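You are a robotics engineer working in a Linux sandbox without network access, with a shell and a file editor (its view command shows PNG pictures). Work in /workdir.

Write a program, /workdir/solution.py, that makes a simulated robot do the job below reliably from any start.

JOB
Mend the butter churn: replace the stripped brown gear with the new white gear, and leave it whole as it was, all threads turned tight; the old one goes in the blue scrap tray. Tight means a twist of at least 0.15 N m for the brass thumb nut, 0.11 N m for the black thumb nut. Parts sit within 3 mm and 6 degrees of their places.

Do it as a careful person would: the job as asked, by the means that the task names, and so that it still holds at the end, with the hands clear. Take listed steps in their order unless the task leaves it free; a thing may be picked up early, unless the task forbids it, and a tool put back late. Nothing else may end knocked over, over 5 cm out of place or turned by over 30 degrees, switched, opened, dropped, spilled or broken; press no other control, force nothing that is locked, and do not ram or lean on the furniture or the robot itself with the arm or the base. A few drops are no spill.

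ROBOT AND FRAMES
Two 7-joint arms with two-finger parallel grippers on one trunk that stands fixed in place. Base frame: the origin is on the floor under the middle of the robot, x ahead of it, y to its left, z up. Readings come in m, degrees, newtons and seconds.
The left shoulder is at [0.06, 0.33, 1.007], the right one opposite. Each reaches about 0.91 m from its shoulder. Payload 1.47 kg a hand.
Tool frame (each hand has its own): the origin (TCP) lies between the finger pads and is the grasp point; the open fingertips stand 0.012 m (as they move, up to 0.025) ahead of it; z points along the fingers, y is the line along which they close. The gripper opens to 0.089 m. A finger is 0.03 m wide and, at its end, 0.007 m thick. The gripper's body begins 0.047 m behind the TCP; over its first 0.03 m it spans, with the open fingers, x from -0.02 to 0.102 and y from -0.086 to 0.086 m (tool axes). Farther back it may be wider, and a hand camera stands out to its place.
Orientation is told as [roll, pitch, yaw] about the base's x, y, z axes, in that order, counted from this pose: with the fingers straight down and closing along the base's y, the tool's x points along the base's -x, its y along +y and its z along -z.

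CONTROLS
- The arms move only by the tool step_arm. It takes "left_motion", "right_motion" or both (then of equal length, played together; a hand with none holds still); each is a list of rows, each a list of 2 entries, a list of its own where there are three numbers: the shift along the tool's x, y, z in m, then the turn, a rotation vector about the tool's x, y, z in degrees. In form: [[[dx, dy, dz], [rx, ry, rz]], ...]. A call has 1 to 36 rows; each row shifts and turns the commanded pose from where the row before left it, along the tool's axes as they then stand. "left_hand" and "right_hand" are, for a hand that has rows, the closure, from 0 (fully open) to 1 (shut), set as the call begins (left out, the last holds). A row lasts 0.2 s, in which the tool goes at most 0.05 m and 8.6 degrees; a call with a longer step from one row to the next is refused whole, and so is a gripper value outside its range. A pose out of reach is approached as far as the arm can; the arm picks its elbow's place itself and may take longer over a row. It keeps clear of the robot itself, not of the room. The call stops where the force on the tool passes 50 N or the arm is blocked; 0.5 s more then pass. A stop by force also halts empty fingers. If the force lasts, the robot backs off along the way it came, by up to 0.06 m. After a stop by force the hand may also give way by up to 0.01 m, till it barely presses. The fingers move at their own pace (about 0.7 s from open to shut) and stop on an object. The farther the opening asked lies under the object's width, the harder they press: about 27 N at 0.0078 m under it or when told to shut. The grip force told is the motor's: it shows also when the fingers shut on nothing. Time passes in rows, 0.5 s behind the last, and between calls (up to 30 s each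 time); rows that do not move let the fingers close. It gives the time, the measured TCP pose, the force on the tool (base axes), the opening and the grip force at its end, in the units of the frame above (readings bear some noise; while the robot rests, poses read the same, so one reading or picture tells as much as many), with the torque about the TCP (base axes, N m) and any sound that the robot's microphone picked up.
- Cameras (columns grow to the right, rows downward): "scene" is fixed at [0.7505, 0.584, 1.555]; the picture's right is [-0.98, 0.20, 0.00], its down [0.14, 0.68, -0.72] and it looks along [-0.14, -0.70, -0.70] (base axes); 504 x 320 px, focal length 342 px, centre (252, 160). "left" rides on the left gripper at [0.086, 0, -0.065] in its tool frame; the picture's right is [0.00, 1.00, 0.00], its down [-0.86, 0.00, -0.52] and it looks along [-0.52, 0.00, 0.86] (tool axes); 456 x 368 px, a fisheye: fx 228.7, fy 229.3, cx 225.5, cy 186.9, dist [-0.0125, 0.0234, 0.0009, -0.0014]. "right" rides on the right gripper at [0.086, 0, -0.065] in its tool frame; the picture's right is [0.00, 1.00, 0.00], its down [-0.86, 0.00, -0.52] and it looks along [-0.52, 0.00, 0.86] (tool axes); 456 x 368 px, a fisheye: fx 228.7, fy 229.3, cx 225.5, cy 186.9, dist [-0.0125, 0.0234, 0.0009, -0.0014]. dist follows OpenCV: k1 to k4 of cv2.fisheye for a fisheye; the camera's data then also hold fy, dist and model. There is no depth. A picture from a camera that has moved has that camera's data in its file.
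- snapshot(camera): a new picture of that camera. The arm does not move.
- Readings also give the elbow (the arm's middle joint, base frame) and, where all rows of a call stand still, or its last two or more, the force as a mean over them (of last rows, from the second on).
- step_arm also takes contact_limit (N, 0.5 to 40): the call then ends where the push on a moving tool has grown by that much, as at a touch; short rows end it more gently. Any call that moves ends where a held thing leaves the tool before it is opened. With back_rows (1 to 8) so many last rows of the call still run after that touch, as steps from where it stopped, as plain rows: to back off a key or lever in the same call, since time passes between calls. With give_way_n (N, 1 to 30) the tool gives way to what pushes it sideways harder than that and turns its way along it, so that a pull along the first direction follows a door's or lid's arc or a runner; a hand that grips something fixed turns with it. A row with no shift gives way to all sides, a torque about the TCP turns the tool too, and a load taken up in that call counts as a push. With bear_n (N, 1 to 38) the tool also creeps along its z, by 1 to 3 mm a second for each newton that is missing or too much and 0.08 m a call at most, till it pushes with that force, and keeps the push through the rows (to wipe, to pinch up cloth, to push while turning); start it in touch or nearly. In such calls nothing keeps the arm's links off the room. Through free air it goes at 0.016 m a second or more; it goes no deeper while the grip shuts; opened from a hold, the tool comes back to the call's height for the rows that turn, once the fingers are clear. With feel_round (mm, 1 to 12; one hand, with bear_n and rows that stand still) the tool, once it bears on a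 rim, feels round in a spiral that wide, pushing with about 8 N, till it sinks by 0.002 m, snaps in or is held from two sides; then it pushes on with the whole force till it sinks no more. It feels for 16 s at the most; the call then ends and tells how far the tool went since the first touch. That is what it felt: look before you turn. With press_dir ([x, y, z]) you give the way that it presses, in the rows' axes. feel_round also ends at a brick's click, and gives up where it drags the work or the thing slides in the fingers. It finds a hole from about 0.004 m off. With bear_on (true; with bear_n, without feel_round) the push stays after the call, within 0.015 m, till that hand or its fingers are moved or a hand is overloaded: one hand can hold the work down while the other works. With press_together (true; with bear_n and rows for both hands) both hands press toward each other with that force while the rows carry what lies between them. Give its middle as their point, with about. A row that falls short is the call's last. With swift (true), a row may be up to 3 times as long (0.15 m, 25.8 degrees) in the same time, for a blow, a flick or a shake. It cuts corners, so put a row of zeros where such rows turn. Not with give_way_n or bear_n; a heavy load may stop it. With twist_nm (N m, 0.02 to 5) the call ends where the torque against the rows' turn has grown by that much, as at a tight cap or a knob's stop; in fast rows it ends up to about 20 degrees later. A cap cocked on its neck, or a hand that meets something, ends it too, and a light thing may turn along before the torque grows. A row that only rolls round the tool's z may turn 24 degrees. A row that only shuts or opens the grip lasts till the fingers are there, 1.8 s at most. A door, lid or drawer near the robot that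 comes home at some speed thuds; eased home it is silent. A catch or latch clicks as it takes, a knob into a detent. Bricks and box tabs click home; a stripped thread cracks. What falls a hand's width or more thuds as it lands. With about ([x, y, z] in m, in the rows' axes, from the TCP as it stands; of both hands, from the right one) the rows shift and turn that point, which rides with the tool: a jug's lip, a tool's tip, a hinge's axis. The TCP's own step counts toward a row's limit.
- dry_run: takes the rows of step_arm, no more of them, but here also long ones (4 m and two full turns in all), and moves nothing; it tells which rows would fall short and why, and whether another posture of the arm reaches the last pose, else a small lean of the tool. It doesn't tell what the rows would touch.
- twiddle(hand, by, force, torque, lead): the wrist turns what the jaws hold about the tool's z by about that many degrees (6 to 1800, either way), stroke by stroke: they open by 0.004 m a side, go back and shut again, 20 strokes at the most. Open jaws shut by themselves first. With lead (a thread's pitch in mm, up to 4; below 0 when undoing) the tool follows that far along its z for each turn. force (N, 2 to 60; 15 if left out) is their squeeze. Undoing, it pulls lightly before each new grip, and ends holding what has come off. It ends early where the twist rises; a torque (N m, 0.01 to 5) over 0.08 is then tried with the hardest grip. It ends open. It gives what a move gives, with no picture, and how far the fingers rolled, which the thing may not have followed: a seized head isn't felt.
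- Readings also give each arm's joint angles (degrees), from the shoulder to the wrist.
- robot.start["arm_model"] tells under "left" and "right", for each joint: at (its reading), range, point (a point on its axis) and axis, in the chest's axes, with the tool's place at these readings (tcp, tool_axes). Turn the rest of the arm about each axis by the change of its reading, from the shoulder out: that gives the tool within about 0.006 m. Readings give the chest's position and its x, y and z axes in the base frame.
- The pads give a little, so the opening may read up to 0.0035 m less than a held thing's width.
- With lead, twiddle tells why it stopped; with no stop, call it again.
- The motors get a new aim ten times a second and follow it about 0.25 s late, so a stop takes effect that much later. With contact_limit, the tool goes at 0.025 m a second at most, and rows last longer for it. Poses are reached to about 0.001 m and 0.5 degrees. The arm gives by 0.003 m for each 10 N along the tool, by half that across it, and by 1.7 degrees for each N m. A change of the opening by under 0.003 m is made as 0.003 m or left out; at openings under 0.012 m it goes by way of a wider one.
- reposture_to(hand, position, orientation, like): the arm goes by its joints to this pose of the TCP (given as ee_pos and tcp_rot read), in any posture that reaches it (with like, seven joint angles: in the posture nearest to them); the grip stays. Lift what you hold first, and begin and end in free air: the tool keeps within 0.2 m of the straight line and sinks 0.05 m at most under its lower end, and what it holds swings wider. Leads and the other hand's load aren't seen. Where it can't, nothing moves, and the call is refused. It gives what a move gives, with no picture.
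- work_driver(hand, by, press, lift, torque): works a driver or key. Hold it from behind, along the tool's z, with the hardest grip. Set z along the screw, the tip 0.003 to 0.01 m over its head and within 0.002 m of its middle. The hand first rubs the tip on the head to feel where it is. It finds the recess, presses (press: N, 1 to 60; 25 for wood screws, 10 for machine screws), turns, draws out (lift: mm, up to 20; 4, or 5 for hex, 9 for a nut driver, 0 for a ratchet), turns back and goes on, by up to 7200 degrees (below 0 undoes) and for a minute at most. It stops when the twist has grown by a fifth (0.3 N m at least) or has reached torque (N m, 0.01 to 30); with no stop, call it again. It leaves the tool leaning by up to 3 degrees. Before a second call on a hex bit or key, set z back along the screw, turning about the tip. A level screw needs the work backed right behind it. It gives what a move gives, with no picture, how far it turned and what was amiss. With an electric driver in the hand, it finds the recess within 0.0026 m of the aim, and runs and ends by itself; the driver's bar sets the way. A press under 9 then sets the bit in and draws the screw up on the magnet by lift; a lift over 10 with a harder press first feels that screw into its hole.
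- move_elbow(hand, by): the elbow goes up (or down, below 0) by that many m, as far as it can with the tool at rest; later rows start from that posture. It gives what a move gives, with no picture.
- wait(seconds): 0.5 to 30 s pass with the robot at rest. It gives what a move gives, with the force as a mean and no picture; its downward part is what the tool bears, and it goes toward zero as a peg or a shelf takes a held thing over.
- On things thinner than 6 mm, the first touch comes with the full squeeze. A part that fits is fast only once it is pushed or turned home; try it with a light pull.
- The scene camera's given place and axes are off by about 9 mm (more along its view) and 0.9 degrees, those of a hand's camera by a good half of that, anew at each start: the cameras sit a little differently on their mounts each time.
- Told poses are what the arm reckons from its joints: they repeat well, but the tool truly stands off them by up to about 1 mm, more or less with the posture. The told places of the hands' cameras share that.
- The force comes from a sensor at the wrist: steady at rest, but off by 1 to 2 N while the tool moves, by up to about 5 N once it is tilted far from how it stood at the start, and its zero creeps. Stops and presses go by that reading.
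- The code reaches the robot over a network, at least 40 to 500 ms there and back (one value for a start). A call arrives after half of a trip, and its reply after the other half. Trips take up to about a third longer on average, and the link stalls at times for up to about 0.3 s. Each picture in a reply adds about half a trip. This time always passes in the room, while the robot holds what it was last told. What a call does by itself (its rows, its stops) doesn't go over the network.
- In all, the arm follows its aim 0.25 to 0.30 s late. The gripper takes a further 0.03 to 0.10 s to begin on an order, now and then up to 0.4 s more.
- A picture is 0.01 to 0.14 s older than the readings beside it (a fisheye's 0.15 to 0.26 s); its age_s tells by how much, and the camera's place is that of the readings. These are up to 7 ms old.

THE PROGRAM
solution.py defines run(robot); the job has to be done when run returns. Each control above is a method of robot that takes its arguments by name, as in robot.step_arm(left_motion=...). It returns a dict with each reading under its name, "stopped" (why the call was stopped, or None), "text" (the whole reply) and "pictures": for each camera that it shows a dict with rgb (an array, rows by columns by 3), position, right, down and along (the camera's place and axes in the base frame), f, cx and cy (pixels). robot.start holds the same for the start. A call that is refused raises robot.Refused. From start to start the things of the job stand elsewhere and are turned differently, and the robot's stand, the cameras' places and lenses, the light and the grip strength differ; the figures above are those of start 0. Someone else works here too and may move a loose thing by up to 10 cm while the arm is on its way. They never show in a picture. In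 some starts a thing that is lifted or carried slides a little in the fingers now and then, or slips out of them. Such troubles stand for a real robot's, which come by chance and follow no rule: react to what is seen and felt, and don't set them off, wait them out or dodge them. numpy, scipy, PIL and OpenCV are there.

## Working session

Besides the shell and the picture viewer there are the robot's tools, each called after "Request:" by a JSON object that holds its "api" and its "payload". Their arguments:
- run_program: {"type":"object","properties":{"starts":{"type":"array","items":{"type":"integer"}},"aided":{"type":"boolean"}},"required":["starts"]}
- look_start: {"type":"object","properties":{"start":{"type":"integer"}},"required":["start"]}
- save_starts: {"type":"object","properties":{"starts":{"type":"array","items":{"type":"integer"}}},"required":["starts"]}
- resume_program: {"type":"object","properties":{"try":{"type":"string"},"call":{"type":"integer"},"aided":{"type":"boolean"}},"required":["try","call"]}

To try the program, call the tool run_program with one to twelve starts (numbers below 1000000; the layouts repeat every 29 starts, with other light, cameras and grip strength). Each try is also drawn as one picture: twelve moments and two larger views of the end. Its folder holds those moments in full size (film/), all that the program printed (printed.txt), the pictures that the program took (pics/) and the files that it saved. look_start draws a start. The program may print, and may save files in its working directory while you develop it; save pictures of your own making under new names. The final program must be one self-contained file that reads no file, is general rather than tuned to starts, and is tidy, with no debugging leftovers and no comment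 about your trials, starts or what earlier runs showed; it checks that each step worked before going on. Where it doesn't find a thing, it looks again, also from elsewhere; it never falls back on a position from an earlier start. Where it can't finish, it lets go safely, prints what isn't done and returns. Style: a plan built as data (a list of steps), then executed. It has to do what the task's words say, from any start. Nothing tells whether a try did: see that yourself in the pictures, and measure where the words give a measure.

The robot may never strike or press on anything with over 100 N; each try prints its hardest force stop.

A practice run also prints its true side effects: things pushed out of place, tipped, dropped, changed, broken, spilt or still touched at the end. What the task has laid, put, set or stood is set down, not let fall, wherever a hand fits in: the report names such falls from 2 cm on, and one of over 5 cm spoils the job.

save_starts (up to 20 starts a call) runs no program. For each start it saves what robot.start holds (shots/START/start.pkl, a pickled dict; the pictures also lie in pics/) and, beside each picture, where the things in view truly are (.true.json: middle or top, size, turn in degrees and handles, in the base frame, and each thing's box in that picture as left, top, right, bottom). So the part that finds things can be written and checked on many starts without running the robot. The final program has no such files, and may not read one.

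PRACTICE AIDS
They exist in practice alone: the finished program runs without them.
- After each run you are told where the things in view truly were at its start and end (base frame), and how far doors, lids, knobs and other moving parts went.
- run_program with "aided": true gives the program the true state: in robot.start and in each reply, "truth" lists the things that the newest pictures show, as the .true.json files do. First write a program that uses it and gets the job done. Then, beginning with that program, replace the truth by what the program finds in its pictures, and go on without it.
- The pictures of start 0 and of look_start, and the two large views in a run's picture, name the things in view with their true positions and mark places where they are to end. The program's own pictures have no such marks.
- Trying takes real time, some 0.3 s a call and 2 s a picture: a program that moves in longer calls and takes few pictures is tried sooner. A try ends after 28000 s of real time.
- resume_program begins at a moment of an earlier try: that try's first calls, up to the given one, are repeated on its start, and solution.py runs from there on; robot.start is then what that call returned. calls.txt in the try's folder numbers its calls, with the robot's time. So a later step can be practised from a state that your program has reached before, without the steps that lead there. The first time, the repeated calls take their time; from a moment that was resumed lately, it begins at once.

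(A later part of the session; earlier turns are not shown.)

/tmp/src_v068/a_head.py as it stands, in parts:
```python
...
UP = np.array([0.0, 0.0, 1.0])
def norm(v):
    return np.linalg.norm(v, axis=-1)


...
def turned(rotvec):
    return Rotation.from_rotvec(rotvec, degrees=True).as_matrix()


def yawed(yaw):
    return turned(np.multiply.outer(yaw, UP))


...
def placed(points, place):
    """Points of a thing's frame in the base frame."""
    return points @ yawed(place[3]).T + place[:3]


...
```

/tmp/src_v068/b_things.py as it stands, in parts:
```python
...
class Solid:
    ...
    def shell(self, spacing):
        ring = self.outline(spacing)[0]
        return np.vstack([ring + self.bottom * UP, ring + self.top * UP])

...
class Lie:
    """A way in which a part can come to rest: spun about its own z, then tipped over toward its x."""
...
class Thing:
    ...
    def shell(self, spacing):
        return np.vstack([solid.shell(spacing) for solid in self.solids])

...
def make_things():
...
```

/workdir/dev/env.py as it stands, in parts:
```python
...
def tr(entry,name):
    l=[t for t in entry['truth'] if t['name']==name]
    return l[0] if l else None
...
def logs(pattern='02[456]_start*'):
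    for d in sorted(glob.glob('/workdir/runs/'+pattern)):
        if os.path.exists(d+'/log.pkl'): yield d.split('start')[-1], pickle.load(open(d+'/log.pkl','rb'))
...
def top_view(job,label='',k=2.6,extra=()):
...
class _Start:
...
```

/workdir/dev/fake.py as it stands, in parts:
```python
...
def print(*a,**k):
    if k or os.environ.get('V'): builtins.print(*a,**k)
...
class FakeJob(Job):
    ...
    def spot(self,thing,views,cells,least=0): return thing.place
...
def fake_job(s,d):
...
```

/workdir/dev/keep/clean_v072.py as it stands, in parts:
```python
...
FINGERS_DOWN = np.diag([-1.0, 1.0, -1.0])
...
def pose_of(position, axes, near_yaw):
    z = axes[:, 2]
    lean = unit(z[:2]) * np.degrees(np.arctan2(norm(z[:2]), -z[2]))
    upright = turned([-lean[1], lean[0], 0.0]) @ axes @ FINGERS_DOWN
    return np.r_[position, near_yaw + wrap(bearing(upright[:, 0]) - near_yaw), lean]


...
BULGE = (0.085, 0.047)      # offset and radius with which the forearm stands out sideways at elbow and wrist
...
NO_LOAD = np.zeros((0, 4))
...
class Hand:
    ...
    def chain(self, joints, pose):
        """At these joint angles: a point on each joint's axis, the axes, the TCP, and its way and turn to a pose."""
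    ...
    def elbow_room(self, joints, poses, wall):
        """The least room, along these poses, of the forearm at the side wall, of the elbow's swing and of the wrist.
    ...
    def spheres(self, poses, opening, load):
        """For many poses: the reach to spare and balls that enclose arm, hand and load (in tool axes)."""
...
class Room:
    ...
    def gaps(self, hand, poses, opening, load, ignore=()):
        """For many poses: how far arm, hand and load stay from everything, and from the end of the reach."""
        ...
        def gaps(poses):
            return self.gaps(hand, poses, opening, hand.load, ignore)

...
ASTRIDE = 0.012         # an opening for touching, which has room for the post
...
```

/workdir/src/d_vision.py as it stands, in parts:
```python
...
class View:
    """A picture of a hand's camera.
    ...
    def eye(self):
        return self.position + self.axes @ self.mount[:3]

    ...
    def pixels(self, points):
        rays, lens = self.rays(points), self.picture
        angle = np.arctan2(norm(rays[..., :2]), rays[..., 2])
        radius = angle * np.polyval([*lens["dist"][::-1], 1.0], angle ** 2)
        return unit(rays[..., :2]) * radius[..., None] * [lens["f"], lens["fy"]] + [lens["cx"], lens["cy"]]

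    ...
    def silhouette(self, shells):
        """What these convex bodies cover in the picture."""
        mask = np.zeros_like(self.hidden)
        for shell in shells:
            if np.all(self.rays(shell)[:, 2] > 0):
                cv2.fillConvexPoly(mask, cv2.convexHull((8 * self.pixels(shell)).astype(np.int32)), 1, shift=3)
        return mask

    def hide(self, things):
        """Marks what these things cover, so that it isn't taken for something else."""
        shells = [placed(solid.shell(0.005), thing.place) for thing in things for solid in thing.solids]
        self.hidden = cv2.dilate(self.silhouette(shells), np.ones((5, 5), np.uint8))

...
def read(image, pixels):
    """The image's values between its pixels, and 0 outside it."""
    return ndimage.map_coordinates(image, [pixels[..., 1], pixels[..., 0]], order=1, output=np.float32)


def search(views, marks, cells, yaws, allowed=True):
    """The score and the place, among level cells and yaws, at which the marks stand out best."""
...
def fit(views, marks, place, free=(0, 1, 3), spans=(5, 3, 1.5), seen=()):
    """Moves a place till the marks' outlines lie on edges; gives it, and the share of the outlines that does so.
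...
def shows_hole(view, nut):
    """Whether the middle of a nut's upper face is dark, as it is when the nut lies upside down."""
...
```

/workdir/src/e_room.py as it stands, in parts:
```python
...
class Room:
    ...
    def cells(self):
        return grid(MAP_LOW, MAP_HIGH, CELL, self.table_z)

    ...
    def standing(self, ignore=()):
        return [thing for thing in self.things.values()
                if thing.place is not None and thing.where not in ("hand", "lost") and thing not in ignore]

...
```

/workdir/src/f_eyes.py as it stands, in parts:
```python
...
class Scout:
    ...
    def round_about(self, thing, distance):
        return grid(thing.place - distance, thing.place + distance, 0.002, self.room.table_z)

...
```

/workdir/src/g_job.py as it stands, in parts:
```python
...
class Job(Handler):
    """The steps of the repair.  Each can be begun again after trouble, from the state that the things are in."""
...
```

View /workdir/runs/072_start1059/film.png

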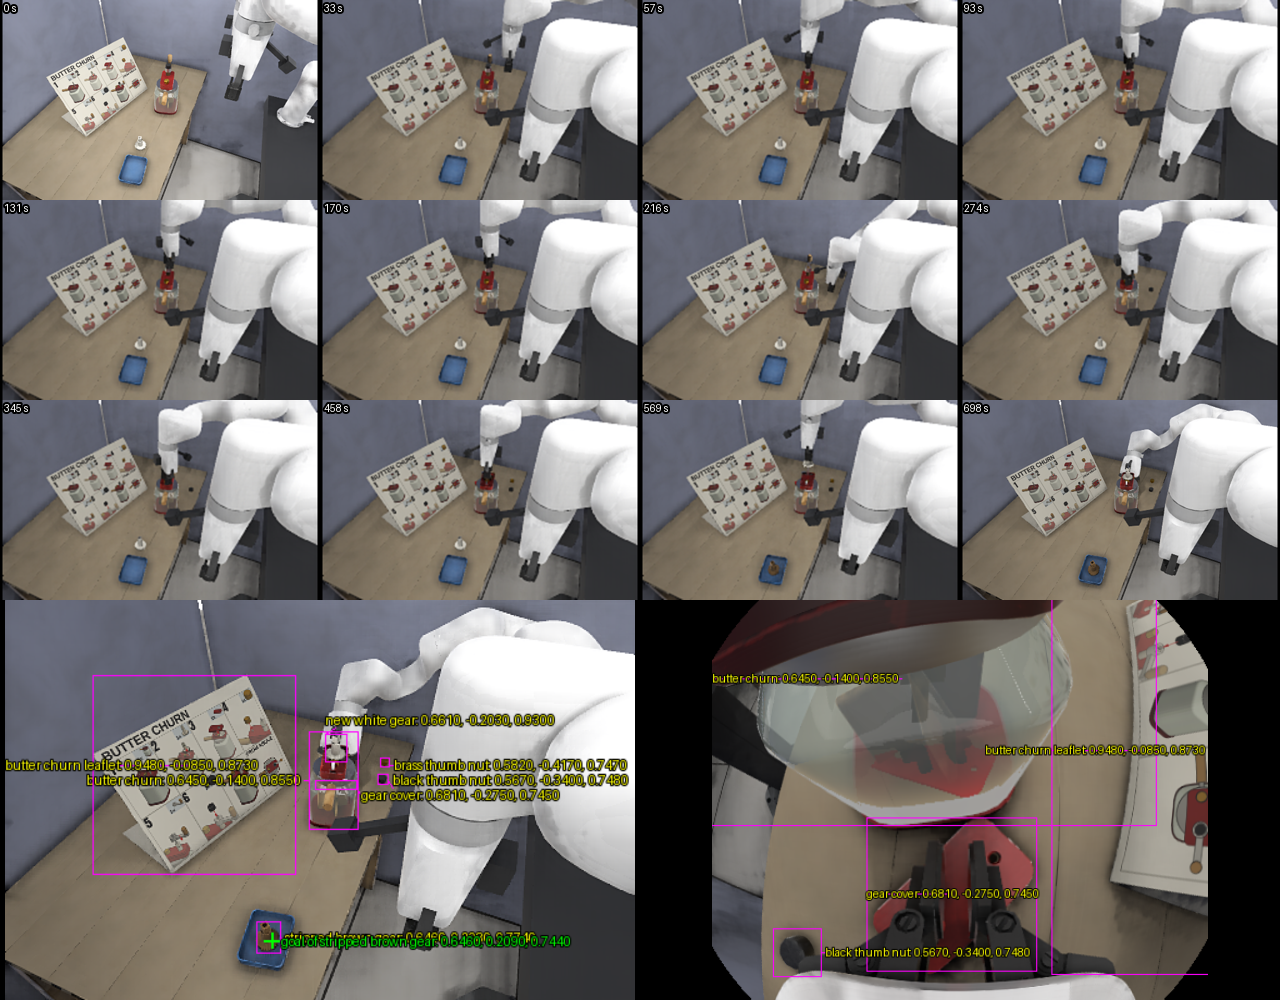

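```bash
cd /workdir; cat > solution.py <<'E'
def run(robot):
    s = robot.start
    for k in ("right_ee_pos", "right_tcp_rot", "right_joint angles", "right_elbow", "right_force", "stopped"):
        print(k, s.get(k))
    print(s.get("text", "")[:400])
E
python3 - <<'E'
exec(open('/workdir/dev/env.py').read()) if False else None
import glob,json
for f in sorted(glob.glob('/workdir/runs/072_start1059/pics/*.json'))[-6:]: print(f, {k:v for k,v in json.load(open(f)).items() if k in('position','along')})
E
cat dev/env.py | head -70
```

```text
/workdir/runs/072_start1059/pics/269_right.json {'position': [0.734, -0.2919, 0.8806], 'along': [-0.3065, -0.4125, -0.8579]}
/workdir/runs/072_start1059/pics/272_right.json {'position': [0.6796, -0.3337, 0.8806], 'along': [0.4447, 0.266, -0.8553]}
/workdir/runs/072_start1059/pics/274_right.json {'position': [0.7428, -0.3051, 0.9455], 'along': [-0.5178, -0.0178, -0.8553]}
/workdir/runs/072_start1059/pics/276_right.json {'position': [0.6484, -0.1582, 1.093], 'along': [0.1423, -0.4966, -0.8562]}
/workdir/runs/072_start1059/pics/278_right.json {'position': [0.7223, -0.3395, 0.946], 'along': [-0.4141, 0.3069, -0.857]}
/workdir/runs/072_start1059/pics/288_right.json {'position': [0.6913, -0.2539, 0.945], 'along': [-0.4557, -0.2504, -0.8541]}
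import pickle,sys,time,glob,os
exec(''.join(open(f).read() for f in sorted(glob.glob('/workdir/src/*.py'))))
np.set_printoptions(precision=4,suppress=True,linewidth=200)
def tr(entry,name):
    l=[t for t in entry['truth'] if t['name']==name]
    return l[0] if l else None
def draw(view,marks,place,span=1.5,scale=4,pad=12):
    e=edges(view,marks,place,span)
    px=view.pixels(e[:,:3]@yawed(place[3]).T+place[:3])
    if len(px)==0: return np.zeros((50,50,3),'u1')
    lo=np.maximum(px.min(0).astype(int)-pad,0); hi=px.max(0).astype(int)+pad
    im=cv2.resize(np.ascontiguousarray(view.picture['rgb'][lo[1]:hi[1],lo[0]:hi[0],::-1]),None,fx=scale,fy=scale,interpolation=cv2.INTER_CUBIC)
    for p,q,w in zip(px,e[:,3:5],e[:,7]):
        cv2.circle(im,tuple(((p-lo+0.5)*scale*16).astype(int)),20,(0,255,0),-1,cv2.LINE_AA,4)
        if w>0.3: cv2.circle(im,tuple(((q-lo+0.5)*scale*16).astype(int)),14,(255,0,0),-1,cv2.LINE_AA,4)
    return im
def sheet(ims,path='/tmp/m.png',width=2000):
    rows=[[]]
    for im in ims:
        if sum(i.shape[1] for i in rows[-1])+im.shape[1]>width and rows[-1]: rows.append([])
        rows[-1].append(im)
    H=sum(max(i.shape[0] for i in r) for r in rows); W=np.zeros((H,max(sum(i.shape[1] for i in r) for r in rows),3),'u1'); y=0
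    for r in rows:
        x=0
        for i in r: W[y:y+i.shape[0],x:x+i.shape[1]]=i; x+=i.shape[1]
        y+=max(i.shape[0] for i in r)
    cv2.imwrite(path,W)
def logs(pattern='02[456]_start*'):
    for d in sorted(glob.glob('/workdir/runs/'+pattern)):
        if os.path.exists(d+'/log.pkl'): yield d.split('start')[-1], pickle.load(open(d+'/log.pkl','rb'))
def true_place(log,name):
    """place of a thing from the first entry that lists it"""
    for e in log:
        if name=='churn':
            a,b=tr(e,'brass thumb nut'),tr(e,'black thumb nut')
            if a and b: return np.r_[(np.array(a['centre'][:2])+b['centre'][:2])/2,0.74,a['yaw']]
        elif tr(e,name): t=tr(e,name); return np.r_[(t.get('centre') or t['top'])[:2],0.74,t['yaw']]
def top_view(job,label='',k=2.6,extra=()):
    r=job.room; im=np.full(r.open.shape+(3,),255,'u1'); im[r.inland>0]=(170,205,225); im[r.open<0]=(150,150,150)
    im=cv2.resize(im,None,fx=k,fy=k,interpolation=cv2.INTER_NEAREST)
    P=lambda p: (((p[...,:2]-MAP_LOW)/CELL+0.5)*k)[...,::-1].astype(np.int32)
    col={'churn':(0,0,200),'tray':(200,80,0),'white gear':(255,255,255),'brown gear':(0,80,140),'cover':(0,0,255),'crank':(90,90,90),'brass nut':(0,190,230),'black nut':(0,0,0)}
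    for t in job.things.values():
        if t.where!='churn':
            for so in t.solids:
                q=P(placed(so.outline(0.004)[0],t.place)); cv2.fillPoly(im,[q],col[t.name]); cv2.polylines(im,[q],True,(0,0,0))
    for h in (job.left,job.right):
        cv2.circle(im,tuple(map(int,P(h.shoulder))),int(0.72/CELL*k),(0,160,0)); cv2.circle(im,tuple(map(int,P(h.aim))),4,(255,0,255),-1)
    for p in extra: cv2.circle(im,tuple(map(int,P(p))),2,(0,120,0),-1)
    im=np.ascontiguousarray(im[int(30*k):int(185*k),int(55*k):int(305*k)][::-1,::-1]); cv2.putText(im,label,(5,20),0,0.6,(0,0,0),2); return im
class _Start:
    def __init__(self,start): self.start=start
def job_at(run,step,cls=None,robot=None):
    n,S=pickle.load(open(f'/workdir/runs/{run}/ckpt.pkl','rb'))[step]; d=pickle.load(open(f'/workdir/runs/{run}/log.pkl','rb'))
    job=(cls or Job)((robot or _Start)(d['start'])); vars(job).update(S['job']); vars(job.room).update(S['room'])
    for n,s in S['things'].items():
        for k in ('where','place'): setattr(job.things[n],k,s[k])
    for side in ('left','right'):
        h=getattr(job,side); vars(h).update(S[side]); h.held=h.held and job.things[h.held]
    return job,d['log']
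```

Request:
{"api": "resume_program", "payload": {"try": "072_start1059", "call": 249, "aided": true}}

```text
start 1059: the program ran to its end; ended at 653 s after 0 calls; force stops 0; side effects: none; picture: runs/073_start1059/film.png
truly, at the start (base frame, m): butter churn middle [0.644, -0.141, 0.855], turned -76.0 degrees; new white gear middle [0.671, 0.094, 0.77], turned -156.0 degrees; gear cover middle [0.654, -0.179, 0.917], turned -76.0 degrees; churn crank middle [0.668, -0.234, 0.963], turned -76.0 degrees; brass thumb nut middle [0.645, -0.142, 0.929], turned -76.0 degrees; black thumb nut middle [0.66, -0.203, 0.969], turned -76.0 degrees; stripped brown gear middle [0.66, -0.203, 0.93], turned -76.0 degrees; churn scrap top [0.646, 0.209, 0.744], turned -79.0 degrees
truly, at the end (base frame, m): butter churn middle [0.645, -0.14, 0.855], turned -76.0 degrees; new white gear middle [0.661, -0.203, 0.93], turned 169.0 degrees; gear cover middle [0.682, -0.275, 0.745], turned -129.0 degrees; churn crank middle [0.729, -0.409, 0.762], turned 168.0 degrees; brass thumb nut middle [0.582, -0.417, 0.747], turned 89.0 degrees; black thumb nut middle [0.567, -0.34, 0.748], turned 135.0 degrees; stripped brown gear middle [0.646, 0.208, 0.774], turned -33.0 degrees; churn scrap top [0.646, 0.209, 0.744], turned -79.0 degrees; butter churn leaflet middle [0.948, -0.085, 0.873], turned -106.0 degrees
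right_ee_pos [0.6771, -0.2723, 0.7783]
right_tcp_rot [0.4, 45.6, -83.3]
right_joint angles [-22.8, 54.8, 20.7, 77.4, 29.8, 66.0, -121.5]
right_elbow [0.3139, -0.4171, 1.1362]
right_force [-0.3, 0.0, 1.3]
stopped stopped in row 6 (right hand): the arm was blocked (forearm on something outside); the commanded pose is now the measured one
time: 653.1
left_ee_pos: [0.3905, 0.2808, 1.1274]
left_tcp_rot: [0.2, -0.2, 179.9]
left_force: [0.0, 0.3, 0.5]
left_ft_torque: [-0.04, 0.0, 0.0]
left_gripper_width: 0.0468
left_grip_force: 0.1
left_joint angles: [14.0, -26.4, -4.0, 115.6, -1.6, 90.9, 10.3]
left_elbow: [-0.02, 0.3539, 1.2929]
right_ee_pos: [0.6771, -0.2723, 0.7783]
right_tcp_rot: [0.4, 45.6, -83.3]
right_force: [-0.3, 0.0, 1.3]
rig
```

```bash
cd /workdir; cp dev/keep/clean_v072.py solution.py; cat > /tmp/q59.py <<'E'
__name__='x'; exec(open('/workdir/dev/fake.py').read())
L=dict(logs())
for s,d in L.items():
    if int(s)%29==1059%29:
        job=fake_job(s,d); h=job.right
        builtins.print(s,'wall',job.room.wall,'shoulder',h.shoulder)
        j=np.array([-22.8,54.8,20.7,77.4,29.8,66.0,-121.5])
        ax=Rotation.from_euler('xyz',[0.4,45.6,-83.3],degrees=True).as_matrix()@FINGERS_DOWN
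        pose=pose_of(np.array([0.6771,-0.2723,0.7783]),ax,180.0)
        P,A,tcp,miss=h.chain(j,pose); builtins.print(pose,miss); builtins.print(P); builtins.print((P+BULGE[0]*h.sign*A)[[3,5]])
        builtins.print('elbow room',h.elbow_room(j,[pose],job.room.wall))
        sp,c,r=h.spheres(pose[None],ASTRIDE,NO_LOAD); builtins.print(sp); builtins.print(np.c_[c[0],r][-9:])
        builtins.print(job.room.gaps(h,pose[None],ASTRIDE,NO_LOAD))
        cv2.imwrite('/tmp/m.png',top_view(job,s,extra=list(P)))
E
python3 /tmp/q59.py
```

```text
44 wall -0.5399999999999996 shoulder [ 0.0601 -0.3301  1.0071]
[  0.6771  -0.2723   0.7783 276.5319  -4.8776  45.3398] [-0.0005 -0.0002 -0.0012 -0.0008  0.0019 -0.0005]
[[ 0.0601 -0.3301  1.0071]
 [ 0.0601 -0.3301  1.0071]
 [ 0.2808 -0.4229  1.176 ]
 [ 0.3141 -0.4167  1.1359]
 [ 0.6286 -0.4271  0.98  ]
 [ 0.6286 -0.4271  0.98  ]
 [ 0.6889 -0.3785  0.8842]]
[[ 0.2993 -0.4967  1.1114]
 [ 0.5905 -0.4824  0.9278]]
elbow room -0.003735826180142232
[0.0689]
[[ 0.6403 -0.4129  0.9922  0.048 ]
 [ 0.6107 -0.447   0.9608  0.05  ]
 [ 0.5864 -0.4749  0.9351  0.047 ]
 [ 0.5379 -0.4706  0.9703  0.035 ]
 [ 0.5001 -0.4539  1.0168  0.035 ]
 [ 0.4758 -0.4218  1.0776  0.048 ]
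 [ 0.4412 -0.3915  1.1419  0.056 ]
 [ 0.3877 -0.3829  1.1863  0.058 ]
 [ 0.6616 -0.4112  0.9439  0.045 ]]
[0.0048]
```

```bash
cd /workdir; sed -n 95,200p src/d_vision.py; cat dev/lies.py; cat dev/fakeall.sh; cat dev/droptail.py
```

```text
    cell = cells[1, 0, 0] - cells[0, 0, 0]
    half = np.ceil((max(abs(mark.solid.x) + mark.solid.length / 2 for mark in marks) + 0.015) / cell) * cell
    window = grid([-half] * 2, [half + cell / 2] * 2, cell)
    plans = [[view.plan(mark.colour, cells + mark.solid.top * UP) for mark in marks] for view in views]
    best = (-np.inf, None)
    for yaw in yaws:
        scores = np.zeros((len(views),) + cells.shape[:2])
        for k, mark in enumerate(marks):
            distance = mark.solid.distance(window @ yawed(yaw) + mark.solid.top * UP)
            inside, ring = distance <= 1e-9, (distance > 0.003) & (distance < 0.014)
            kernel = mark.weight * (inside / inside.sum() - (mark.weight > 0) * ring / ring.sum())
            scores += [cv2.filter2D(plan[k], -1, kernel, borderType=cv2.BORDER_CONSTANT) for plan in plans]
        score = (0.7 * scores.max(0) + 0.3 * scores.mean(0)) * allowed
        at = np.unravel_index(np.argmax(score), score.shape)
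        best = max(best, (score[at], np.r_[cells[at], yaw]), key=lambda pair: pair[0])
    return best


def edges(view, marks, place, span):
    """Rows of: outline point in the thing's frame, the edge found near it, the edge's normal and its weight."""
    turn, found = yawed(place[3]), []
    steps = np.arange(-span - 1.0, span + 1.01, 0.25)
    for mark in (mark for mark in marks if mark.edge):
        points, normals = mark.solid.outline(min(0.002, mark.solid.length / 8))
        facing = np.sum(normals * ((view.eye - place[:3]) @ turn - points), 1) > 0
        points[:, 2] = np.where(facing & (mark.edge == "solid"), mark.solid.bottom, mark.solid.top)
        world = placed(points, place)
        pixels = view.pixels(world)
        along = unit(view.pixels(world + 1e-4 * np.cross(UP, normals) @ turn.T) - pixels)
        across = np.stack([-along[:, 1], along[:, 0]], 1)
        profile = read(view.contrast(mark.colour), pixels[:, None] + steps[:, None] * across[:, None])
        fall = ndimage.gaussian_filter1d(profile, 3.0, axis=1, order=1, mode="nearest") * (4 if mark.weight < 0 else -4)
        peak = 1 + np.argmax(fall[:, 1:-1] * (1 - 0.4 * (steps[1:-1] / steps[-1]) ** 2), 1)
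        before, top, after = (fall[np.arange(len(peak)), peak + k] for k in (-1, 0, 1))
        bend = np.minimum(before + after - 2 * top, -1e-9)
        offset = steps[peak] + 0.25 * np.clip((before - after) / (2 * bend), -1, 1)
        weight = ramp(top, 0.01, 0.05) * (np.abs(offset) <= span)
        seen = view.shows(world) & ~(facing & (mark.edge == "far"))
        found.append(np.c_[points, pixels + offset[:, None] * across, across, weight][seen])
    return np.vstack(found)


def fit(views, marks, place, free=(0, 1, 3), spans=(5, 3, 1.5), seen=()):
    """Moves a place till the marks' outlines lie on edges; gives it, and the share of the outlines that does so.

    Given the places at which the views have each seen the thing, it begins there and corrects their mount too.
    """
    free, start, place, mount = list(free), place, place.copy(), views[0].mount
    scale = np.r_[np.array([0.01, 0.01, 0.01, 10.0])[free], MOUNT_SPREAD if seen else []]

    def misses(x):
        place[free] = start[free] + (x * scale)[:len(free)]
        if seen:
            mount[:] = (x * scale)[len(free):]
        return np.concatenate([np.sum((view.pixels(placed(e[:, :3], place)) - e[:, 3:5]) * e[:, 5:7], 1)
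                               for view, e in zip(views, found)]) - mount[6]

    x = np.r_[np.zeros(len(free)), mount if seen else []] / scale
    for span, places in zip(spans, [seen] + [()] * len(spans)):
        found = [edges(view, marks, at, span) for view, at in zip(views, places or [place] * len(views))]
        weights = np.concatenate([e[:, 7] for e in found])
        if weights.sum() < 6:
            return start, 0.0
        x = least_squares(lambda x: np.r_[misses(x) * weights, 0.5 * x], x, loss="soft_l1", f_scale=0.15 * span).x
        off = misses(x)
    return place, float(np.mean((np.abs(off) < 1.2) * weights))


def best_lie(view, thing, ground):
    """The lie, and the place under its grip, at which a thing's silhouette best covers its colours on some ground."""
    def centre(mask):
        moments = cv2.moments(mask)
        return np.array([moments["m10"], moments["m01"]]) / max(moments["m00"], 1.0)

    patch = np.max([view.share(mark.colour) for mark in thing.marks if mark.weight > 0], 0)
    patch *= view.silhouette([ground]) * (1 - view.hidden)
    slope = np.diff(view.pixels(thing.place[:3] + 0.001 * np.tri(3, k=-1)), axis=0)
    best = (-1.0, None, None)
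    for lie, yaw in product(thing.lies, np.arange(0.0, 360.0, 6.0)):
        turn = turned([0.0, lie.tip, 0.0]) @ yawed(lie.spin)
        shells = [(solid.shell(0.004) - lie.grip) @ turn.T for solid in thing.solids]
        place, lowest = np.r_[thing.place[:3], yaw], np.vstack(shells)[:, 2].min()
        for _ in range(3):
            mask = view.silhouette([placed(shell - lowest * UP, place) for shell in shells])
            place[:2] += 0.001 * (centre(patch) - centre(mask)) @ np.linalg.inv(slope)
        overlap = np.minimum(mask, patch).sum() / max(np.maximum(mask, patch).sum(), 1.0)
        best = max(best, (overlap, lie, place + [0.0, 0.0, 0.0, lie.skew]), key=lambda entry: entry[0])
    return best[1:]


def shows_hole(view, nut):
    """Whether the middle of a nut's upper face is dark, as it is when the nut lies upside down."""
    def brightness(diameter):
        ring = placed(cylinder(diameter, nut.height, nut.height).shell(0.001), nut.place)
        return np.median(read(view.tint[..., 1], view.pixels(ring)))

    return brightness(0.002) < 0.6 * brightness(0.013)


def chamfer_seen(view, cover):
    """How much deeper a red than the cover's face there is round its bore, which is chamfered on the underside."""
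    rays = np.arange(0.009, 0.016, 0.0001)[:, None] * heading(ALL_ROUND)[:, None] + [BORE_X, 0.0, COVER.top]
    red, green = (read(view.tint[..., k], view.pixels(placed(rays, cover.place))) + 1e-3 for k in (0, 1))
    return np.median(red / red[:, -15:].mean(1)[:, None] - green / green[:, -15:].mean(1)[:, None], 0).max()


exec(open('/workdir/dev/env.py').read())
d=pickle.load(open('runs/%s/log.pkl'%sys.argv[1],'rb'))
ims=[]
for e in d['log']:
    if 'lie_of' not in e['who']: continue
    t=tr(e,sys.argv[2]); print(e['n'],t)
    if not t: continue
    k=int(sys.argv[3]) if len(sys.argv)>3 else 40
    v=View(e['pic'],e['mount']); c=v.pixels(np.array(t['centre'])).astype(int)
    ims.append(cv2.resize(np.ascontiguousarray(e['pic']['rgb'][max(c[1]-k,0):c[1]+k,max(c[0]-k,0):c[0]+k,::-1]),None,fx=160/k,fy=160/k,interpolation=cv2.INTER_CUBIC))
sheet(ims)
export OMP_NUM_THREADS=1 OPENBLAS_NUM_THREADS=1; cd /workdir; (python3 dev/fake.py %0 > /tmp/f0.txt 2>&1 & python3 dev/fake.py %1 > /tmp/f1.txt 2>&1; wait); sort /tmp/f0.txt /tmp/f1.txt | tr -d "'" | grep -E "^[0-9]+ L|Error|Trace"
# ---- development only: lets things fall on the way
_RNG, _P, _DROPS = np.random.default_rng(int(time.time())), 0.4, {}
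_ONLY, _P = ("white gear", "cover"), 0.6
_go = Scout.go
def _dropping(self, hand, goal, opening=None, ignore=(), settle=0):
    thing = hand.held
    if thing and thing.name in _ONLY and _DROPS.get(thing.name, 0) < 1 and _RNG.random() < _P and norm(goal[:3] - hand.aim[:3]) > 0.08:
        path = self.room.route(hand, goal, hand.opening, ignore)
        poses = sampled([hand.aim, *path], 0.01, 4.0)
        k = _RNG.integers(1, len(poses) - 1)
        hand.move(*poses[:k:3], poses[k])
        at = hand.held_place
        hand.move(poses[min(k + 5, len(poses) - 1)], opening=thing.width + 0.007)
        hand.grip(0.0)
        _DROPS[thing.name] = _DROPS.get(thing.name, 0) + 1
        self.robot._r.wait(seconds=2); self.robot.n += 2
        t = [t for t in self.robot._r.snapshot(camera="scene").get("truth") or [] if t["name"] == _NAMES[thing.name]]
        print("! drop", thing.name, "from", at[:3].round(3), "off seat", round(float(norm(at[:2] - self.seat_of(thing)[:2])), 3), "to", t and (t[0]["centre"], t[0].get("tilt")))
        self.check(hand)
    _go(self, hand, goal, opening, ignore, settle)
Scout.go = _dropping
PLAN = PLAN[:12] + PLAN[15:16] + PLAN[-1:]
```

```bash
cd /workdir; cat dev/logtail.py | sed -n 1,60p; ls runs/*/log.pkl | wc -l; ls -d runs/06*/log.pkl | wc -l; nproc
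```

```text
# ---- development only: logging
import pickle, sys, time, traceback, builtins, copy
_LOG, _TXT = [], open("trace.txt", "w")
_say = builtins.print
def print(*a):
    _TXT.write(" ".join(map(str, a)) + "\n"); _TXT.flush()
    if str(a[0]).startswith(("Trouble", "Not done", "The churn", "!")): _say(*a)
np.set_printoptions(precision=4, suppress=True, linewidth=220)
_NAMES = {"white gear": "new white gear", "brown gear": "stripped brown gear", "cover": "gear cover", "crank": "churn crank", "brass nut": "brass thumb nut", "black nut": "black thumb nut", "tray": "blue scrap tray", "churn": "butter churn"}
_JOB = []
class _Spy:
    def __init__(self, robot): self._r, self.start, self.Refused, self.n, self.t = robot, robot.start, robot.Refused, _N0, 0
    def __getattr__(self, name):
        def call(**k):
            r = getattr(self._r, name)(**k); self.n += 1
            side = k.get("hand") or ("left" if "left_motion" in k else "right")
            who = [f.name for f in traceback.extract_stack()[:-1] if f.filename.endswith("solution.py") and not f.name.startswith(("_", "<", "run", "play"))]
            if "time" in r:
                self.t = r["time"]; g = lambda n: np.array(r.get(f"{side}_{n}", []))
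                opts = {a: b for a, b in k.items() if "motion" not in a and a not in ("like", "position", "orientation")}
                rows = len(k.get(side + "_motion", []))
                extra = [l for l in r["text"].split("\n") if "sound" in l or "heard" in l]
                print(f"#{self.n} t{self.t:.0f} {side[0]} {'>'.join(who[-3:])} {rows}r {opts} p{g('ee_pos')} r{g('tcp_rot')} F{g('force')} T{g('ft_torque')} w{g('gripper_width')} j{g('joint angles').round().astype(int)}", (r["stopped"] or "")[:70], *extra)
            else:
                job = _JOB[0]; hand = getattr(job, k["camera"])
                _LOG.append(dict(n=self.n, who=who, side=hand.side, pic=r["pictures"][hand.side], truth=r.get("truth") or [], pose=hand.pose, opening=hand.opening, mount=hand.mount.copy(), held=hand.held and hand.held.name, hold=copy.copy(hand.hold), free=free_view(hand), table_z=job.room.table_z,
                                 things={n: (t.where, copy.copy(t.place)) for n, t in job.things.items()}))
                print(f"#{self.n} snap {len(_LOG) - 1} {'>'.join(who[-4:])}", *[f"[{t['name'].split()[-2][:5]}{t['name'].split()[-1][:1]} {t['centre']} {t.get('yaw', 0):.0f} {t.get('tilt')}]".replace(", ", " ") for t in _LOG[-1]["truth"] if "centre" in t and t['name'] in _NAMES.values()])
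            return r
        return call
_note = Scout.note
def _noting(self, thing, place):
    if place is not thing.place: print("   note", thing.name, place)
    return _note(self, thing, place)
Scout.note = _noting
_search, _fit = search, fit
def search(*a, **k):
    r = _search(*a, **k); print("   search", round(float(r[0]), 2), r[1]); return r
def fit(*a, **k):
    r = _fit(*a, **k); print("   fit", round(r[1], 2), r[0], a[0][0].mount if (k.get("seen") or len(a) > 5) else ""); return r
_init = Scout.__init__
def _initing(self, robot): _JOB.append(self); _init(self, robot)
Scout.__init__ = _initing
_run = run
def run(robot):
    spy = _Spy(robot)
    try:
        _run(spy)
    finally:
        job = _JOB[0]
        pickle.dump(dict(log=_LOG, start={k: v for k, v in robot.start.items() if k != "pictures"}), open("log.pkl", "wb"))
# checkpoints at the start of each step
_CKPT = {}
def _state(job):
    def hand(h): return {k: (v.name if isinstance(v, Thing) else None if isinstance(v, Grip) else copy.deepcopy(v)) for k, v in vars(h).items() if k not in ("robot", "reply")} | {"reply": {k: v for k, v in h.reply.items() if k not in ("pictures", "truth", "arm_model")}}
    simple = lambda o: {k: copy.deepcopy(v) for k, v in vars(o).items() if isinstance(v, (int, float, bool, np.ndarray, np.floating, type(None)))}
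    return dict(job=simple(job), room=simple(job.room), things={n: {"where": t.where, **simple(t)} for n, t in job.things.items()}, left=hand(job.left), right=hand(job.right))
def _wrapped(i, step):
    def _f(job, *a):
        _CKPT.setdefault(i, (job.robot.n, _state(job))); pickle.dump(_CKPT, open("ckpt.pkl", "wb"))
179
21
2
```

```bash
cd /workdir; cat > /tmp/fp.py <<'E'
import os; os.environ['OMP_NUM_THREADS']=os.environ['OPENBLAS_NUM_THREADS']='1'
exec(open('/workdir/dev/env.py').read())
from multiprocessing import Pool
cv2.setNumThreads(1)
def one(f):
    d=pickle.load(open(f,'rb')); L=d['log']; out=[]
    for e,nx in zip(L,L[1:]):
        if e['who'][-3:]!=['pick','locate','snap'] or nx['who'][-3:]==['pick','locate','snap'] and nx['held'] is None and False: continue
        job=Job(_Start(d['start'])); job.room.table_z=e['table_z']
        for n,(w,p) in e['things'].items(): job.things[n].where,job.things[n].place=w,p
        view=View(e['pic'],e['mount'],e['free'])
        c=[t for t in job.things.values() if t.where=='table' and t.seat]
        px=lambda t: norm(view.pixels(t.place[None,:3])[0]-[225,140])
        if not c: continue
        t=min(c,key=lambda t: norm(t.place[:2]-view.eye[:2]))
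        if not t.lies: continue
        t.where='lost'
        p=job.spot(t,[view],job.round_about(t,0.19))
        if p is None: continue
        p,share=fit([view],t.marks,p,free=(0,1) if t.round else (0,1,3))
        if norm(p[:2]-t.place[:2])>0.02: continue
        t.place=p
        view.hide(job.room.standing([t]))
        yaws=[0.0] if t.round else np.arange(0,360,7.5); cells=job.round_about(t,0.12)
        s,_=search([view],t.marks,cells,yaws,np.ones(cells.shape[:2],bool))
        out.append((t.name,round(float(s),2),bool(t.pitch and shows_hole(view,t)),f.split('/')[-2],e['n']))
    return out
with Pool(2) as P: R=sum(P.map(one,sorted(glob.glob('/workdir/runs/0[4-7]*/log.pkl'))),[])
T=make_things()
for n in sorted({r[0] for r in R}):
    r=[x for x in R if x[0]==n]; s=np.array([x[1] for x in r])
    print(n,len(r),'pct',np.percentile(s,[0,2,5,10,50]),'below',[x[1:] for x in r if x[1]<=T[n].standing or x[2]])
E
time python3 /tmp/fp.py
```

```text
black nut 51 pct [0.94 0.94 0.95 0.95 0.96] below []
brass nut 42 pct [0.83   0.8546 0.8615 0.901  0.98  ] below [(0.86, False, '052_start146', 241), (0.83, False, '052_start148', 254), (0.86, False, '054_start1000', 233)]
brown gear 57 pct [0.9   0.91  0.91  0.916 0.94 ] below []
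crank 46 pct [0.89  0.917 0.95  0.955 1.   ] below []
white gear 104 pct [0.46   0.7624 0.923  0.95   0.97  ] below [(0.46, False, '054_start1009', 202)]
real	0m22.684s
user	0m38.208s
sys	0m1.369s
```

```bash
cd /workdir; cat > /tmp/fp2.py <<'E'
import os; os.environ['OMP_NUM_THREADS']=os.environ['OPENBLAS_NUM_THREADS']='1'
exec(open('/workdir/dev/env.py').read())
from multiprocessing import Pool
cv2.setNumThreads(1)
NAMES = {"white gear": "new white gear", "brown gear": "stripped brown gear", "crank": "churn crank", "brass nut": "brass thumb nut", "black nut": "black thumb nut"}
def overlap(view,thing,ground,lies):
    def centre(mask):
        moments = cv2.moments(mask)
        return np.array([moments["m10"], moments["m01"]]) / max(moments["m00"], 1.0)
    patch = np.max([view.share(mark.colour) for mark in thing.marks if mark.weight > 0], 0)
    patch *= view.silhouette([ground]) * (1 - view.hidden)
    slope = np.diff(view.pixels(thing.place[:3] + 0.001 * np.tri(3, k=-1)), axis=0)
    best = -1
    for lie, yaw in product(lies, np.arange(0.0, 360.0, 6.0)):
        turn = turned([0.0, lie.tip, 0.0]) @ yawed(lie.spin)
        shells = [(solid.shell(0.004) - lie.grip) @ turn.T for solid in thing.solids]
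        place, lowest = np.r_[thing.place[:3], yaw], np.vstack(shells)[:, 2].min()
        for _ in range(3):
            mask = view.silhouette([placed(shell - lowest * UP, place) for shell in shells])
            place[:2] += 0.001 * (centre(patch) - centre(mask)) @ np.linalg.inv(slope)
        best=max(best,np.minimum(mask, patch).sum() / max(np.maximum(mask, patch).sum(), 1.0))
    return round(float(best),2)
def one(f):
    d=pickle.load(open(f,'rb')); L=d['log']; out=[]; run=f.split('/')[-2]
    for e in L:
        fp=(run,e['n']) in [('052_start146',241),('052_start148',254),('054_start1000',233),('054_start1009',202)]
        if e['who'][-3:]!=['lie_of','locate','snap'] and not fp: continue
        job=Job(_Start(d['start'])); job.room.table_z=e['table_z']
        for n,(w,p) in e['things'].items(): job.things[n].where,job.things[n].place=w,p
        view=View(e['pic'],e['mount'],e['free'])
        c=[t for t in job.things.values() if t.where==('table' if fp else 'lost') and t.seat]
        if not c: continue
        t=min(c,key=lambda t: norm(t.place[:2]-view.eye[:2]))
        if not t.lies: continue
        t.where='lost'
        p=job.spot(t,[view],job.round_about(t,0.19))
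        if p is None: continue
        p,share=fit([view],t.marks,p,free=(0,1) if t.round else (0,1,3))
        if norm(p[:2]-t.place[:2])>0.02: continue
        t.place=p
        yaws=[0.0] if t.round else np.arange(0,360,7.5); cells=job.round_about(t,0.12)
        s,_=search([view],t.marks,cells,yaws,np.ones(cells.shape[:2],bool))
        g=job.round_about(t,max(t.radius,t.height)+0.012).reshape(-1,3)
        T=tr(e,NAMES[t.name])
        out.append((t.name,round(float(s),2),overlap(view,t,g,[Lie(0.0)]),overlap(view,t,g,t.lies),T and T.get('tilt'),T and T['centre'][2],run,e['n']))
    return out
with Pool(2) as P: R=sum(P.map(one,sorted(glob.glob('/workdir/runs/0[3-7]*/log.pkl'))),[])
for r in sorted(R,key=lambda r:r[:2]): print(*r)
E
time python3 /tmp/fp2.py 2>&1 | tail -150
```

```text
black nut 0.75 0.72 0.83 87 0.752 039_start94 84
black nut 0.75 0.73 0.82 87 0.752 040_start94 84
black nut 0.75 0.72 0.83 87 0.752 040_start94 94
black nut 0.76 0.73 0.83 87 0.752 040_start94 116
black nut 0.94 0.91 0.76 180 0.748 040_start94 104
black nut 0.95 0.92 0.77 0 0.748 039_start94 94
black nut 0.96 0.93 0.77 0 0.748 040_start94 126
brass nut 0.83 0.8 0.85 0 0.747 052_start148 254
brass nut 0.86 0.82 0.72 0 0.747 052_start146 241
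brass nut 0.86 0.81 0.8 None None 054_start1000 233
brass nut 0.96 0.94 0.79 0 0.747 056_start219 155
brass nut 0.97 0.96 0.77 0 0.747 071_start169 161
brass nut 0.98 0.97 0.77 0 0.747 056_start204 157
brass nut 0.98 0.97 0.75 0 0.747 068_start148 151
brown gear 0.51 0.47 0.8 108 0.756 045_start93 224
brown gear 0.54 0.48 0.83 108 0.756 044_start93 198
brown gear 0.54 0.48 0.84 108 0.756 045_start93 198
brown gear 0.55 0.49 0.84 108 0.756 044_start93 200
brown gear 0.55 0.48 0.84 108 0.756 045_start93 201
brown gear 0.56 0.49 0.85 108 0.756 044_start93 202
brown gear 0.56 0.49 0.85 108 0.756 044_start93 204
brown gear 0.56 0.49 0.85 108 0.756 044_start93 206
brown gear 0.56 0.49 0.85 108 0.756 044_start93 208
brown gear 0.57 0.49 0.86 108 0.756 045_start93 205
brown gear 0.57 0.49 0.85 108 0.756 045_start93 212
brown gear 0.61 0.51 0.89 108 0.756 045_start93 209
brown gear 0.94 0.91 0.52 0 0.77 045_start93 235
crank 0.43 0.51 0.55 160 0.751 066_start348 442
crank 0.51 0.18 0.19 90 0.753 042_start93 139
crank 0.51 0.17 0.18 90 0.753 042_start93 144
crank 0.51 0.17 0.18 90 0.753 042_start93 154
crank 0.52 0.17 0.18 90 0.753 042_start93 149
crank 0.53 0.26 0.34 160 0.751 042_start93 115
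crank 0.53 0.25 0.34 160 0.751 043_start93 115
crank 0.54 0.75 0.75 160 0.751 041_start93 115
crank 0.54 0.46 0.63 90 0.753 042_start93 127
crank 0.54 0.47 0.61 90 0.753 064_start348 380
crank 0.55 0.45 0.69 90 0.753 064_start348 400
crank 0.55 0.44 0.67 90 0.753 064_start348 405
crank 0.56 0.47 0.61 90 0.753 043_start93 128
crank 0.56 0.45 0.67 90 0.753 064_start348 390
crank 0.56 0.47 0.65 90 0.753 065_start348 395
crank 0.56 0.61 0.7 160 0.751 065_start348 417
crank 0.57 0.45 0.7 90 0.753 064_start348 395
crank 0.58 0.4 0.51 90 0.753 066_start348 466
crank 0.6 0.72 0.72 160 0.751 043_start93 105
crank 0.61 0.72 0.72 160 0.751 041_start93 105
crank 0.61 0.72 0.71 160 0.751 042_start93 105
crank 0.63 0.7 0.75 160 0.751 065_start348 529
crank 0.63 0.76 0.76 160 0.751 065_start348 540
crank 0.63 0.76 0.77 160 0.751 065_start348 756
crank 0.64 0.76 0.76 160 0.751 065_start348 453
crank 0.64 0.76 0.76 160 0.751 065_start348 464
crank 0.64 0.77 0.78 160 0.751 065_start348 475
crank 0.64 0.76 0.76 160 0.751 065_start348 572
crank 0.64 0.76 0.76 160 0.751 065_start348 594
crank 0.64 0.75 0.75 160 0.751 065_start348 712
crank 0.64 0.76 0.75 160 0.751 065_start348 723
crank 0.64 0.77 0.78 160 0.751 065_start348 734
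crank 0.65 0.76 0.77 160 0.751 065_start348 550
crank 0.65 0.75 0.77 160 0.751 065_start348 561
crank 0.65 0.76 0.76 160 0.751 065_start348 745
crank 0.66 0.77 0.77 160 0.751 065_start348 507
crank 0.66 0.75 0.74 160 0.751 065_start348 584
crank 0.66 0.76 0.76 160 0.751 065_start348 626
crank 0.66 0.74 0.75 160 0.751 065_start348 647
crank 0.66 0.74 0.75 160 0.751 065_start348 658
crank 0.66 0.75 0.76 160 0.751 065_start348 669
crank 0.66 0.75 0.74 160 0.751 065_start348 680
crank 0.66 0.76 0.76 160 0.751 065_start348 691
crank 0.66 0.76 0.76 160 0.751 065_start348 701
crank 0.67 0.7 0.73 160 0.751 065_start348 442
crank 0.67 0.76 0.75 160 0.751 065_start348 486
crank 0.67 0.76 0.76 160 0.751 065_start348 605
crank 0.67 0.75 0.75 160 0.751 065_start348 616
crank 0.68 0.76 0.76 160 0.751 065_start348 496
crank 0.68 0.69 0.7 160 0.751 065_start348 518
crank 0.68 0.73 0.73 160 0.751 065_start348 637
crank 0.68 0.47 0.53 90 0.753 066_start348 454
crank 0.69 0.76 0.76 160 0.751 065_start348 766
crank 0.82 0.62 0.64 0 0.762 065_start348 407
crank 0.93 0.3 0.33 0 0.762 066_start348 478
crank 0.95 0.19 0.18 0 0.762 063_start1039 113
crank 0.96 0.19 0.17 0 0.762 063_start1039 125
crank 0.97 0.77 0.7 0 0.762 063_start347 103
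crank 0.97 0.76 0.7 0 0.762 063_start347 115
crank 1.04 0.23 0.28 0 0.762 063_start346 115
crank 1.05 0.17 0.2 0 0.762 043_start93 141
crank 1.06 0.22 0.28 0 0.762 063_start346 103
white gear 0.46 0.42 0.32 None None 054_start1009 202
white gear 0.65 0.53 0.9 108 0.756 059_start336 266
white gear 0.95 0.14 0.22 0 0.78 056_start213 230
white gear 0.97 0.91 0.52 None None 054_start1011 210
white gear 0.98 0.93 0.55 0 0.77 056_start204 218
white gear 0.98 0.91 0.63 0 0.77 059_start323 217
white gear 0.98 0.91 0.56 0 0.77 059_start336 276
white gear 0.99 0.87 0.71 0 0.77 056_start208 218
white gear 0.99 0.94 0.54 0 0.77 056_start219 199
real	1m1.243s
user	1m19.684s
sys	0m1.127s
```

```bash
cd /workdir; cat dev/synth.py; sed -n 1,94p src/d_vision.py
```

```text
# planner test on made-up layouts.  usage: synth.py FROM TO | synth.py - SEED...
import os; os.environ['OMP_NUM_THREADS']=os.environ['OPENBLAS_NUM_THREADS']='1'
__name__='x'; exec(open('/workdir/dev/fake.py').read()); __name__='__main__'
from multiprocessing import Pool
cv2.setNumThreads(1)
L=list(logs())
def layout(job,rng,seed):
    r=job.room; R,Lf=job.right.shoulder[:2],job.left.shoulder[:2]; U=rng.uniform; rd=lambda f,p: r.read(f,p[None])[0]
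    while True:
        c=np.array([U(.6,.73),U(-.36,-.05),.74,U(-145,-45)]); g=np.array([U(.58,.9),U(-.43,.16),.74,0]); t=np.array([U(.6,.83),U(.07,.41),.74,U(0,180)])
        job.note(job.churn,c)
        if (norm(point_of(c,POST_X)[:2]-R)<.667 and rd(r.inland,c)>.085 and rd(r.open,c)>.155 and c[1]-r.wall>.24
            and job.churn.distance(g[:3]+[0,0,.02])>.06 and job.churn.distance(g[:3]+[0,0,.16])>.05 and min(norm(g[:2]-R),norm(g[:2]-Lf))<.87 and rd(r.open,g)>.075 and rd(r.inland,g)>.05 and g[1]-r.wall>.2
            and norm(g[:2]-t[:2])>.12 and rd(r.open,t)>.075 and rd(r.inland,t)>.07 and norm(t[:2]-c[:2])>.24 and norm(t[:2]-Lf)<.78 and (seed<100 or .69<t[1]-r.wall<.91)): break
    job.tray.place=t; job.things['white gear'].place=g
def one(seed):
    rng=np.random.default_rng(seed); s,d=L[seed%29]; job=fake_job(s,d); layout(job,rng,seed); t0=time.time(); errs=[]; first=top_view(job,str(seed))
    job.calibrate(job.right,job.churn); ok=True
    for title,step,*a in PLAN[3:]:
        for _ in range(4):
            try: job.recover(); getattr(FakeJob,step.__name__)(job,*a); break
            except Trouble as e:
                errs.append(f'{title}: {e}')
                if os.environ.get('W'): builtins.print('   ',seed,e,'>'.join(f.name for f in traceback.extract_tb(e.__traceback__)[1:] if f.name!='go'))
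        else: ok=False; break
    if errs: cv2.imwrite(f'/tmp/syn/{seed}.png',top_view(job,f'{seed} {title if not ok else "ok"}'))
    return ok,bool(errs),f"{seed} {'ok' if ok else 'FAIL'} {errs[:1]} {errs[1:][-1:]} {[n for n in job.notes if n[0]!='E']} least {job.robot.least:.3f} {time.time()-t0:.0f}s".replace("'","")
exec(open("/tmp/dbg.py").read()) if os.environ.get("D") else None
seeds=list(map(int,sys.argv[2:])) if sys.argv[1]=='-' else range(int(sys.argv[1]),int(sys.argv[2])); os.system('rm -rf /tmp/syn; mkdir /tmp/syn')
R=list(map(one,seeds)) if len(seeds)==1 else Pool(2).map(one,seeds,1)
open('/tmp/syn.txt','w').write('\n'.join(r[2] for r in R))
for r in R:
    if r[1] or sys.argv[1]=='-': builtins.print(r[2])
builtins.print(sum(not r[0] for r in R),'failed,',sum(r[1] for r in R),'with trouble, of',len(R))
ims=[cv2.imread(f) for f in sorted(glob.glob('/tmp/syn/*.png'))]
if ims: sheet(ims[:12],'/tmp/syn.png',1960)
# ---------------------------------------------------------------- seeing

# Colours are told against the table's wood.  Each has a contrast, for edges, and a share from 0 to 1, for areas.
COLOURS = {
    "red": ((1, -1, 0), lambda r, g, b: ramp(1 - g / r, 0.14, 0.26) * ramp(b / g, 0.6, 0.85)),
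    "blue": ((-1, 0, 1), lambda r, g, b: ramp(1 - r / g, 0.13, 0.22) * ramp(1 - r / b, 0.3, 0.4)),
    "brass": ((0, 1, -1), lambda r, g, b: ramp(1 - b / g, 0.18, 0.32)),
    "amber": ((1, 0, -1), lambda r, g, b: ramp(1 - b / g, 0.04, 0.11)),
    "grey": ((-1, 0, 1), lambda r, g, b: ramp(1 - r / b, 0.05, 0.13) * ramp(r / g, 0.7, 0.85)),
    "black": ((-1, 0, 0), lambda r, g, b: ramp(r, 0.85, 0.6) * COLOURS["grey"][1](r, g, b)),
    "wood": ((0, 0, 0), lambda r, g, b: ramp(0.11 - np.hypot(1 - r / g, 1 - b / g), 0.0, 0.06))}
CAMERA_SLANT = 31.2     # between the hand camera's view and the fingers
FREE_VIEW = 40.0        # the fingers hide what lies farther than this from their own direction
MOUNT_SPREAD = [0.005] * 3 + [0.5] * 3 + [0.3]


def wood_colour(rgb):
    """The colour of the largest warm area of a picture."""
    pixels = cv2.blur(rgb, (5, 5))[::4, ::4].reshape(-1, 3)
    pixels = pixels[(pixels[:, 1] > 50) & (pixels[:, 1] > 0.72 * pixels[:, 0]) & (pixels[:, 2] > 0.6 * pixels[:, 1])]
    hues = pixels[:, ::2] / pixels[:, 1:2]
    warmth = hues[:, 0] - hues[:, 1]
    chosen = warmth > np.quantile(warmth, 0.8)
    for _ in range(4):
        chosen = norm(hues - np.median(hues[chosen], 0)) < 0.06
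    hue = np.median(hues[chosen], 0)
    return np.median(pixels[chosen, 1]) * np.array([hue[0], 1.0, hue[1]])


class View:
    """A picture of a hand's camera.

    The mount corrects the camera's told place: a shift, a turn and the pixels by which blur eats into outlines.
    """

    def __init__(self, picture, mount, free=FREE_VIEW):
        self.picture, self.mount, self.free = picture, mount, free
        self.position = np.array(picture["position"])
        self.axes = Rotation.from_matrix(np.array([picture[k] for k in ("right", "down", "along")]).T).as_matrix()
        rgb = picture["rgb"].astype(np.float32)
        self.tint = (rgb / wood_colour(rgb)).astype(np.float32)
        self.hidden = np.zeros(rgb.shape[:2], np.uint8)

    @property
    def eye(self):
        return self.position + self.axes @ self.mount[:3]

    def rays(self, points):
        return (points - self.eye) @ self.axes @ turned(self.mount[3:6])

    def pixels(self, points):
        rays, lens = self.rays(points), self.picture
        angle = np.arctan2(norm(rays[..., :2]), rays[..., 2])
        radius = angle * np.polyval([*lens["dist"][::-1], 1.0], angle ** 2)
        return unit(rays[..., :2]) * radius[..., None] * [lens["f"], lens["fy"]] + [lens["cx"], lens["cy"]]

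    def shows(self, points):
        rays = self.rays(points)
        inside = norm(rays[..., :2]) < 1.6 * rays[..., 2]
        inside &= CAMERA_SLANT + np.degrees(np.arctan2(rays[..., 1], rays[..., 2])) < self.free
        return inside & (read(1.0 - self.hidden, self.pixels(points)) > 0.99)

    def silhouette(self, shells):
        """What these convex bodies cover in the picture."""
        mask = np.zeros_like(self.hidden)
        for shell in shells:
            if np.all(self.rays(shell)[:, 2] > 0):
                cv2.fillConvexPoly(mask, cv2.convexHull((8 * self.pixels(shell)).astype(np.int32)), 1, shift=3)
        return mask

    def hide(self, things):
        """Marks what these things cover, so that it isn't taken for something else."""
        shells = [placed(solid.shell(0.005), thing.place) for thing in things for solid in thing.solids]
        self.hidden = cv2.dilate(self.silhouette(shells), np.ones((5, 5), np.uint8))

    def contrast(self, colour):
        return self.tint @ np.array(COLOURS[colour][0], np.float32)

    def share(self, colour):
        return COLOURS[colour][1](*cv2.split(cv2.GaussianBlur(self.tint, (0, 0), 0.8) + 0.03))

    def plan(self, colour, cells):
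        """The share of a colour at each of these points, and 0 where they can't be seen."""
        return read(self.share(colour), self.pixels(cells)) * self.shows(cells)


def read(image, pixels):
    """The image's values between its pixels, and 0 outside it."""
    return ndimage.map_coordinates(image, [pixels[..., 1], pixels[..., 0]], order=1, output=np.float32)


def search(views, marks, cells, yaws, allowed=True):
    """The score and the place, among level cells and yaws, at which the marks stand out best."""
    marks = [mark for mark in marks if mark.weight]
```

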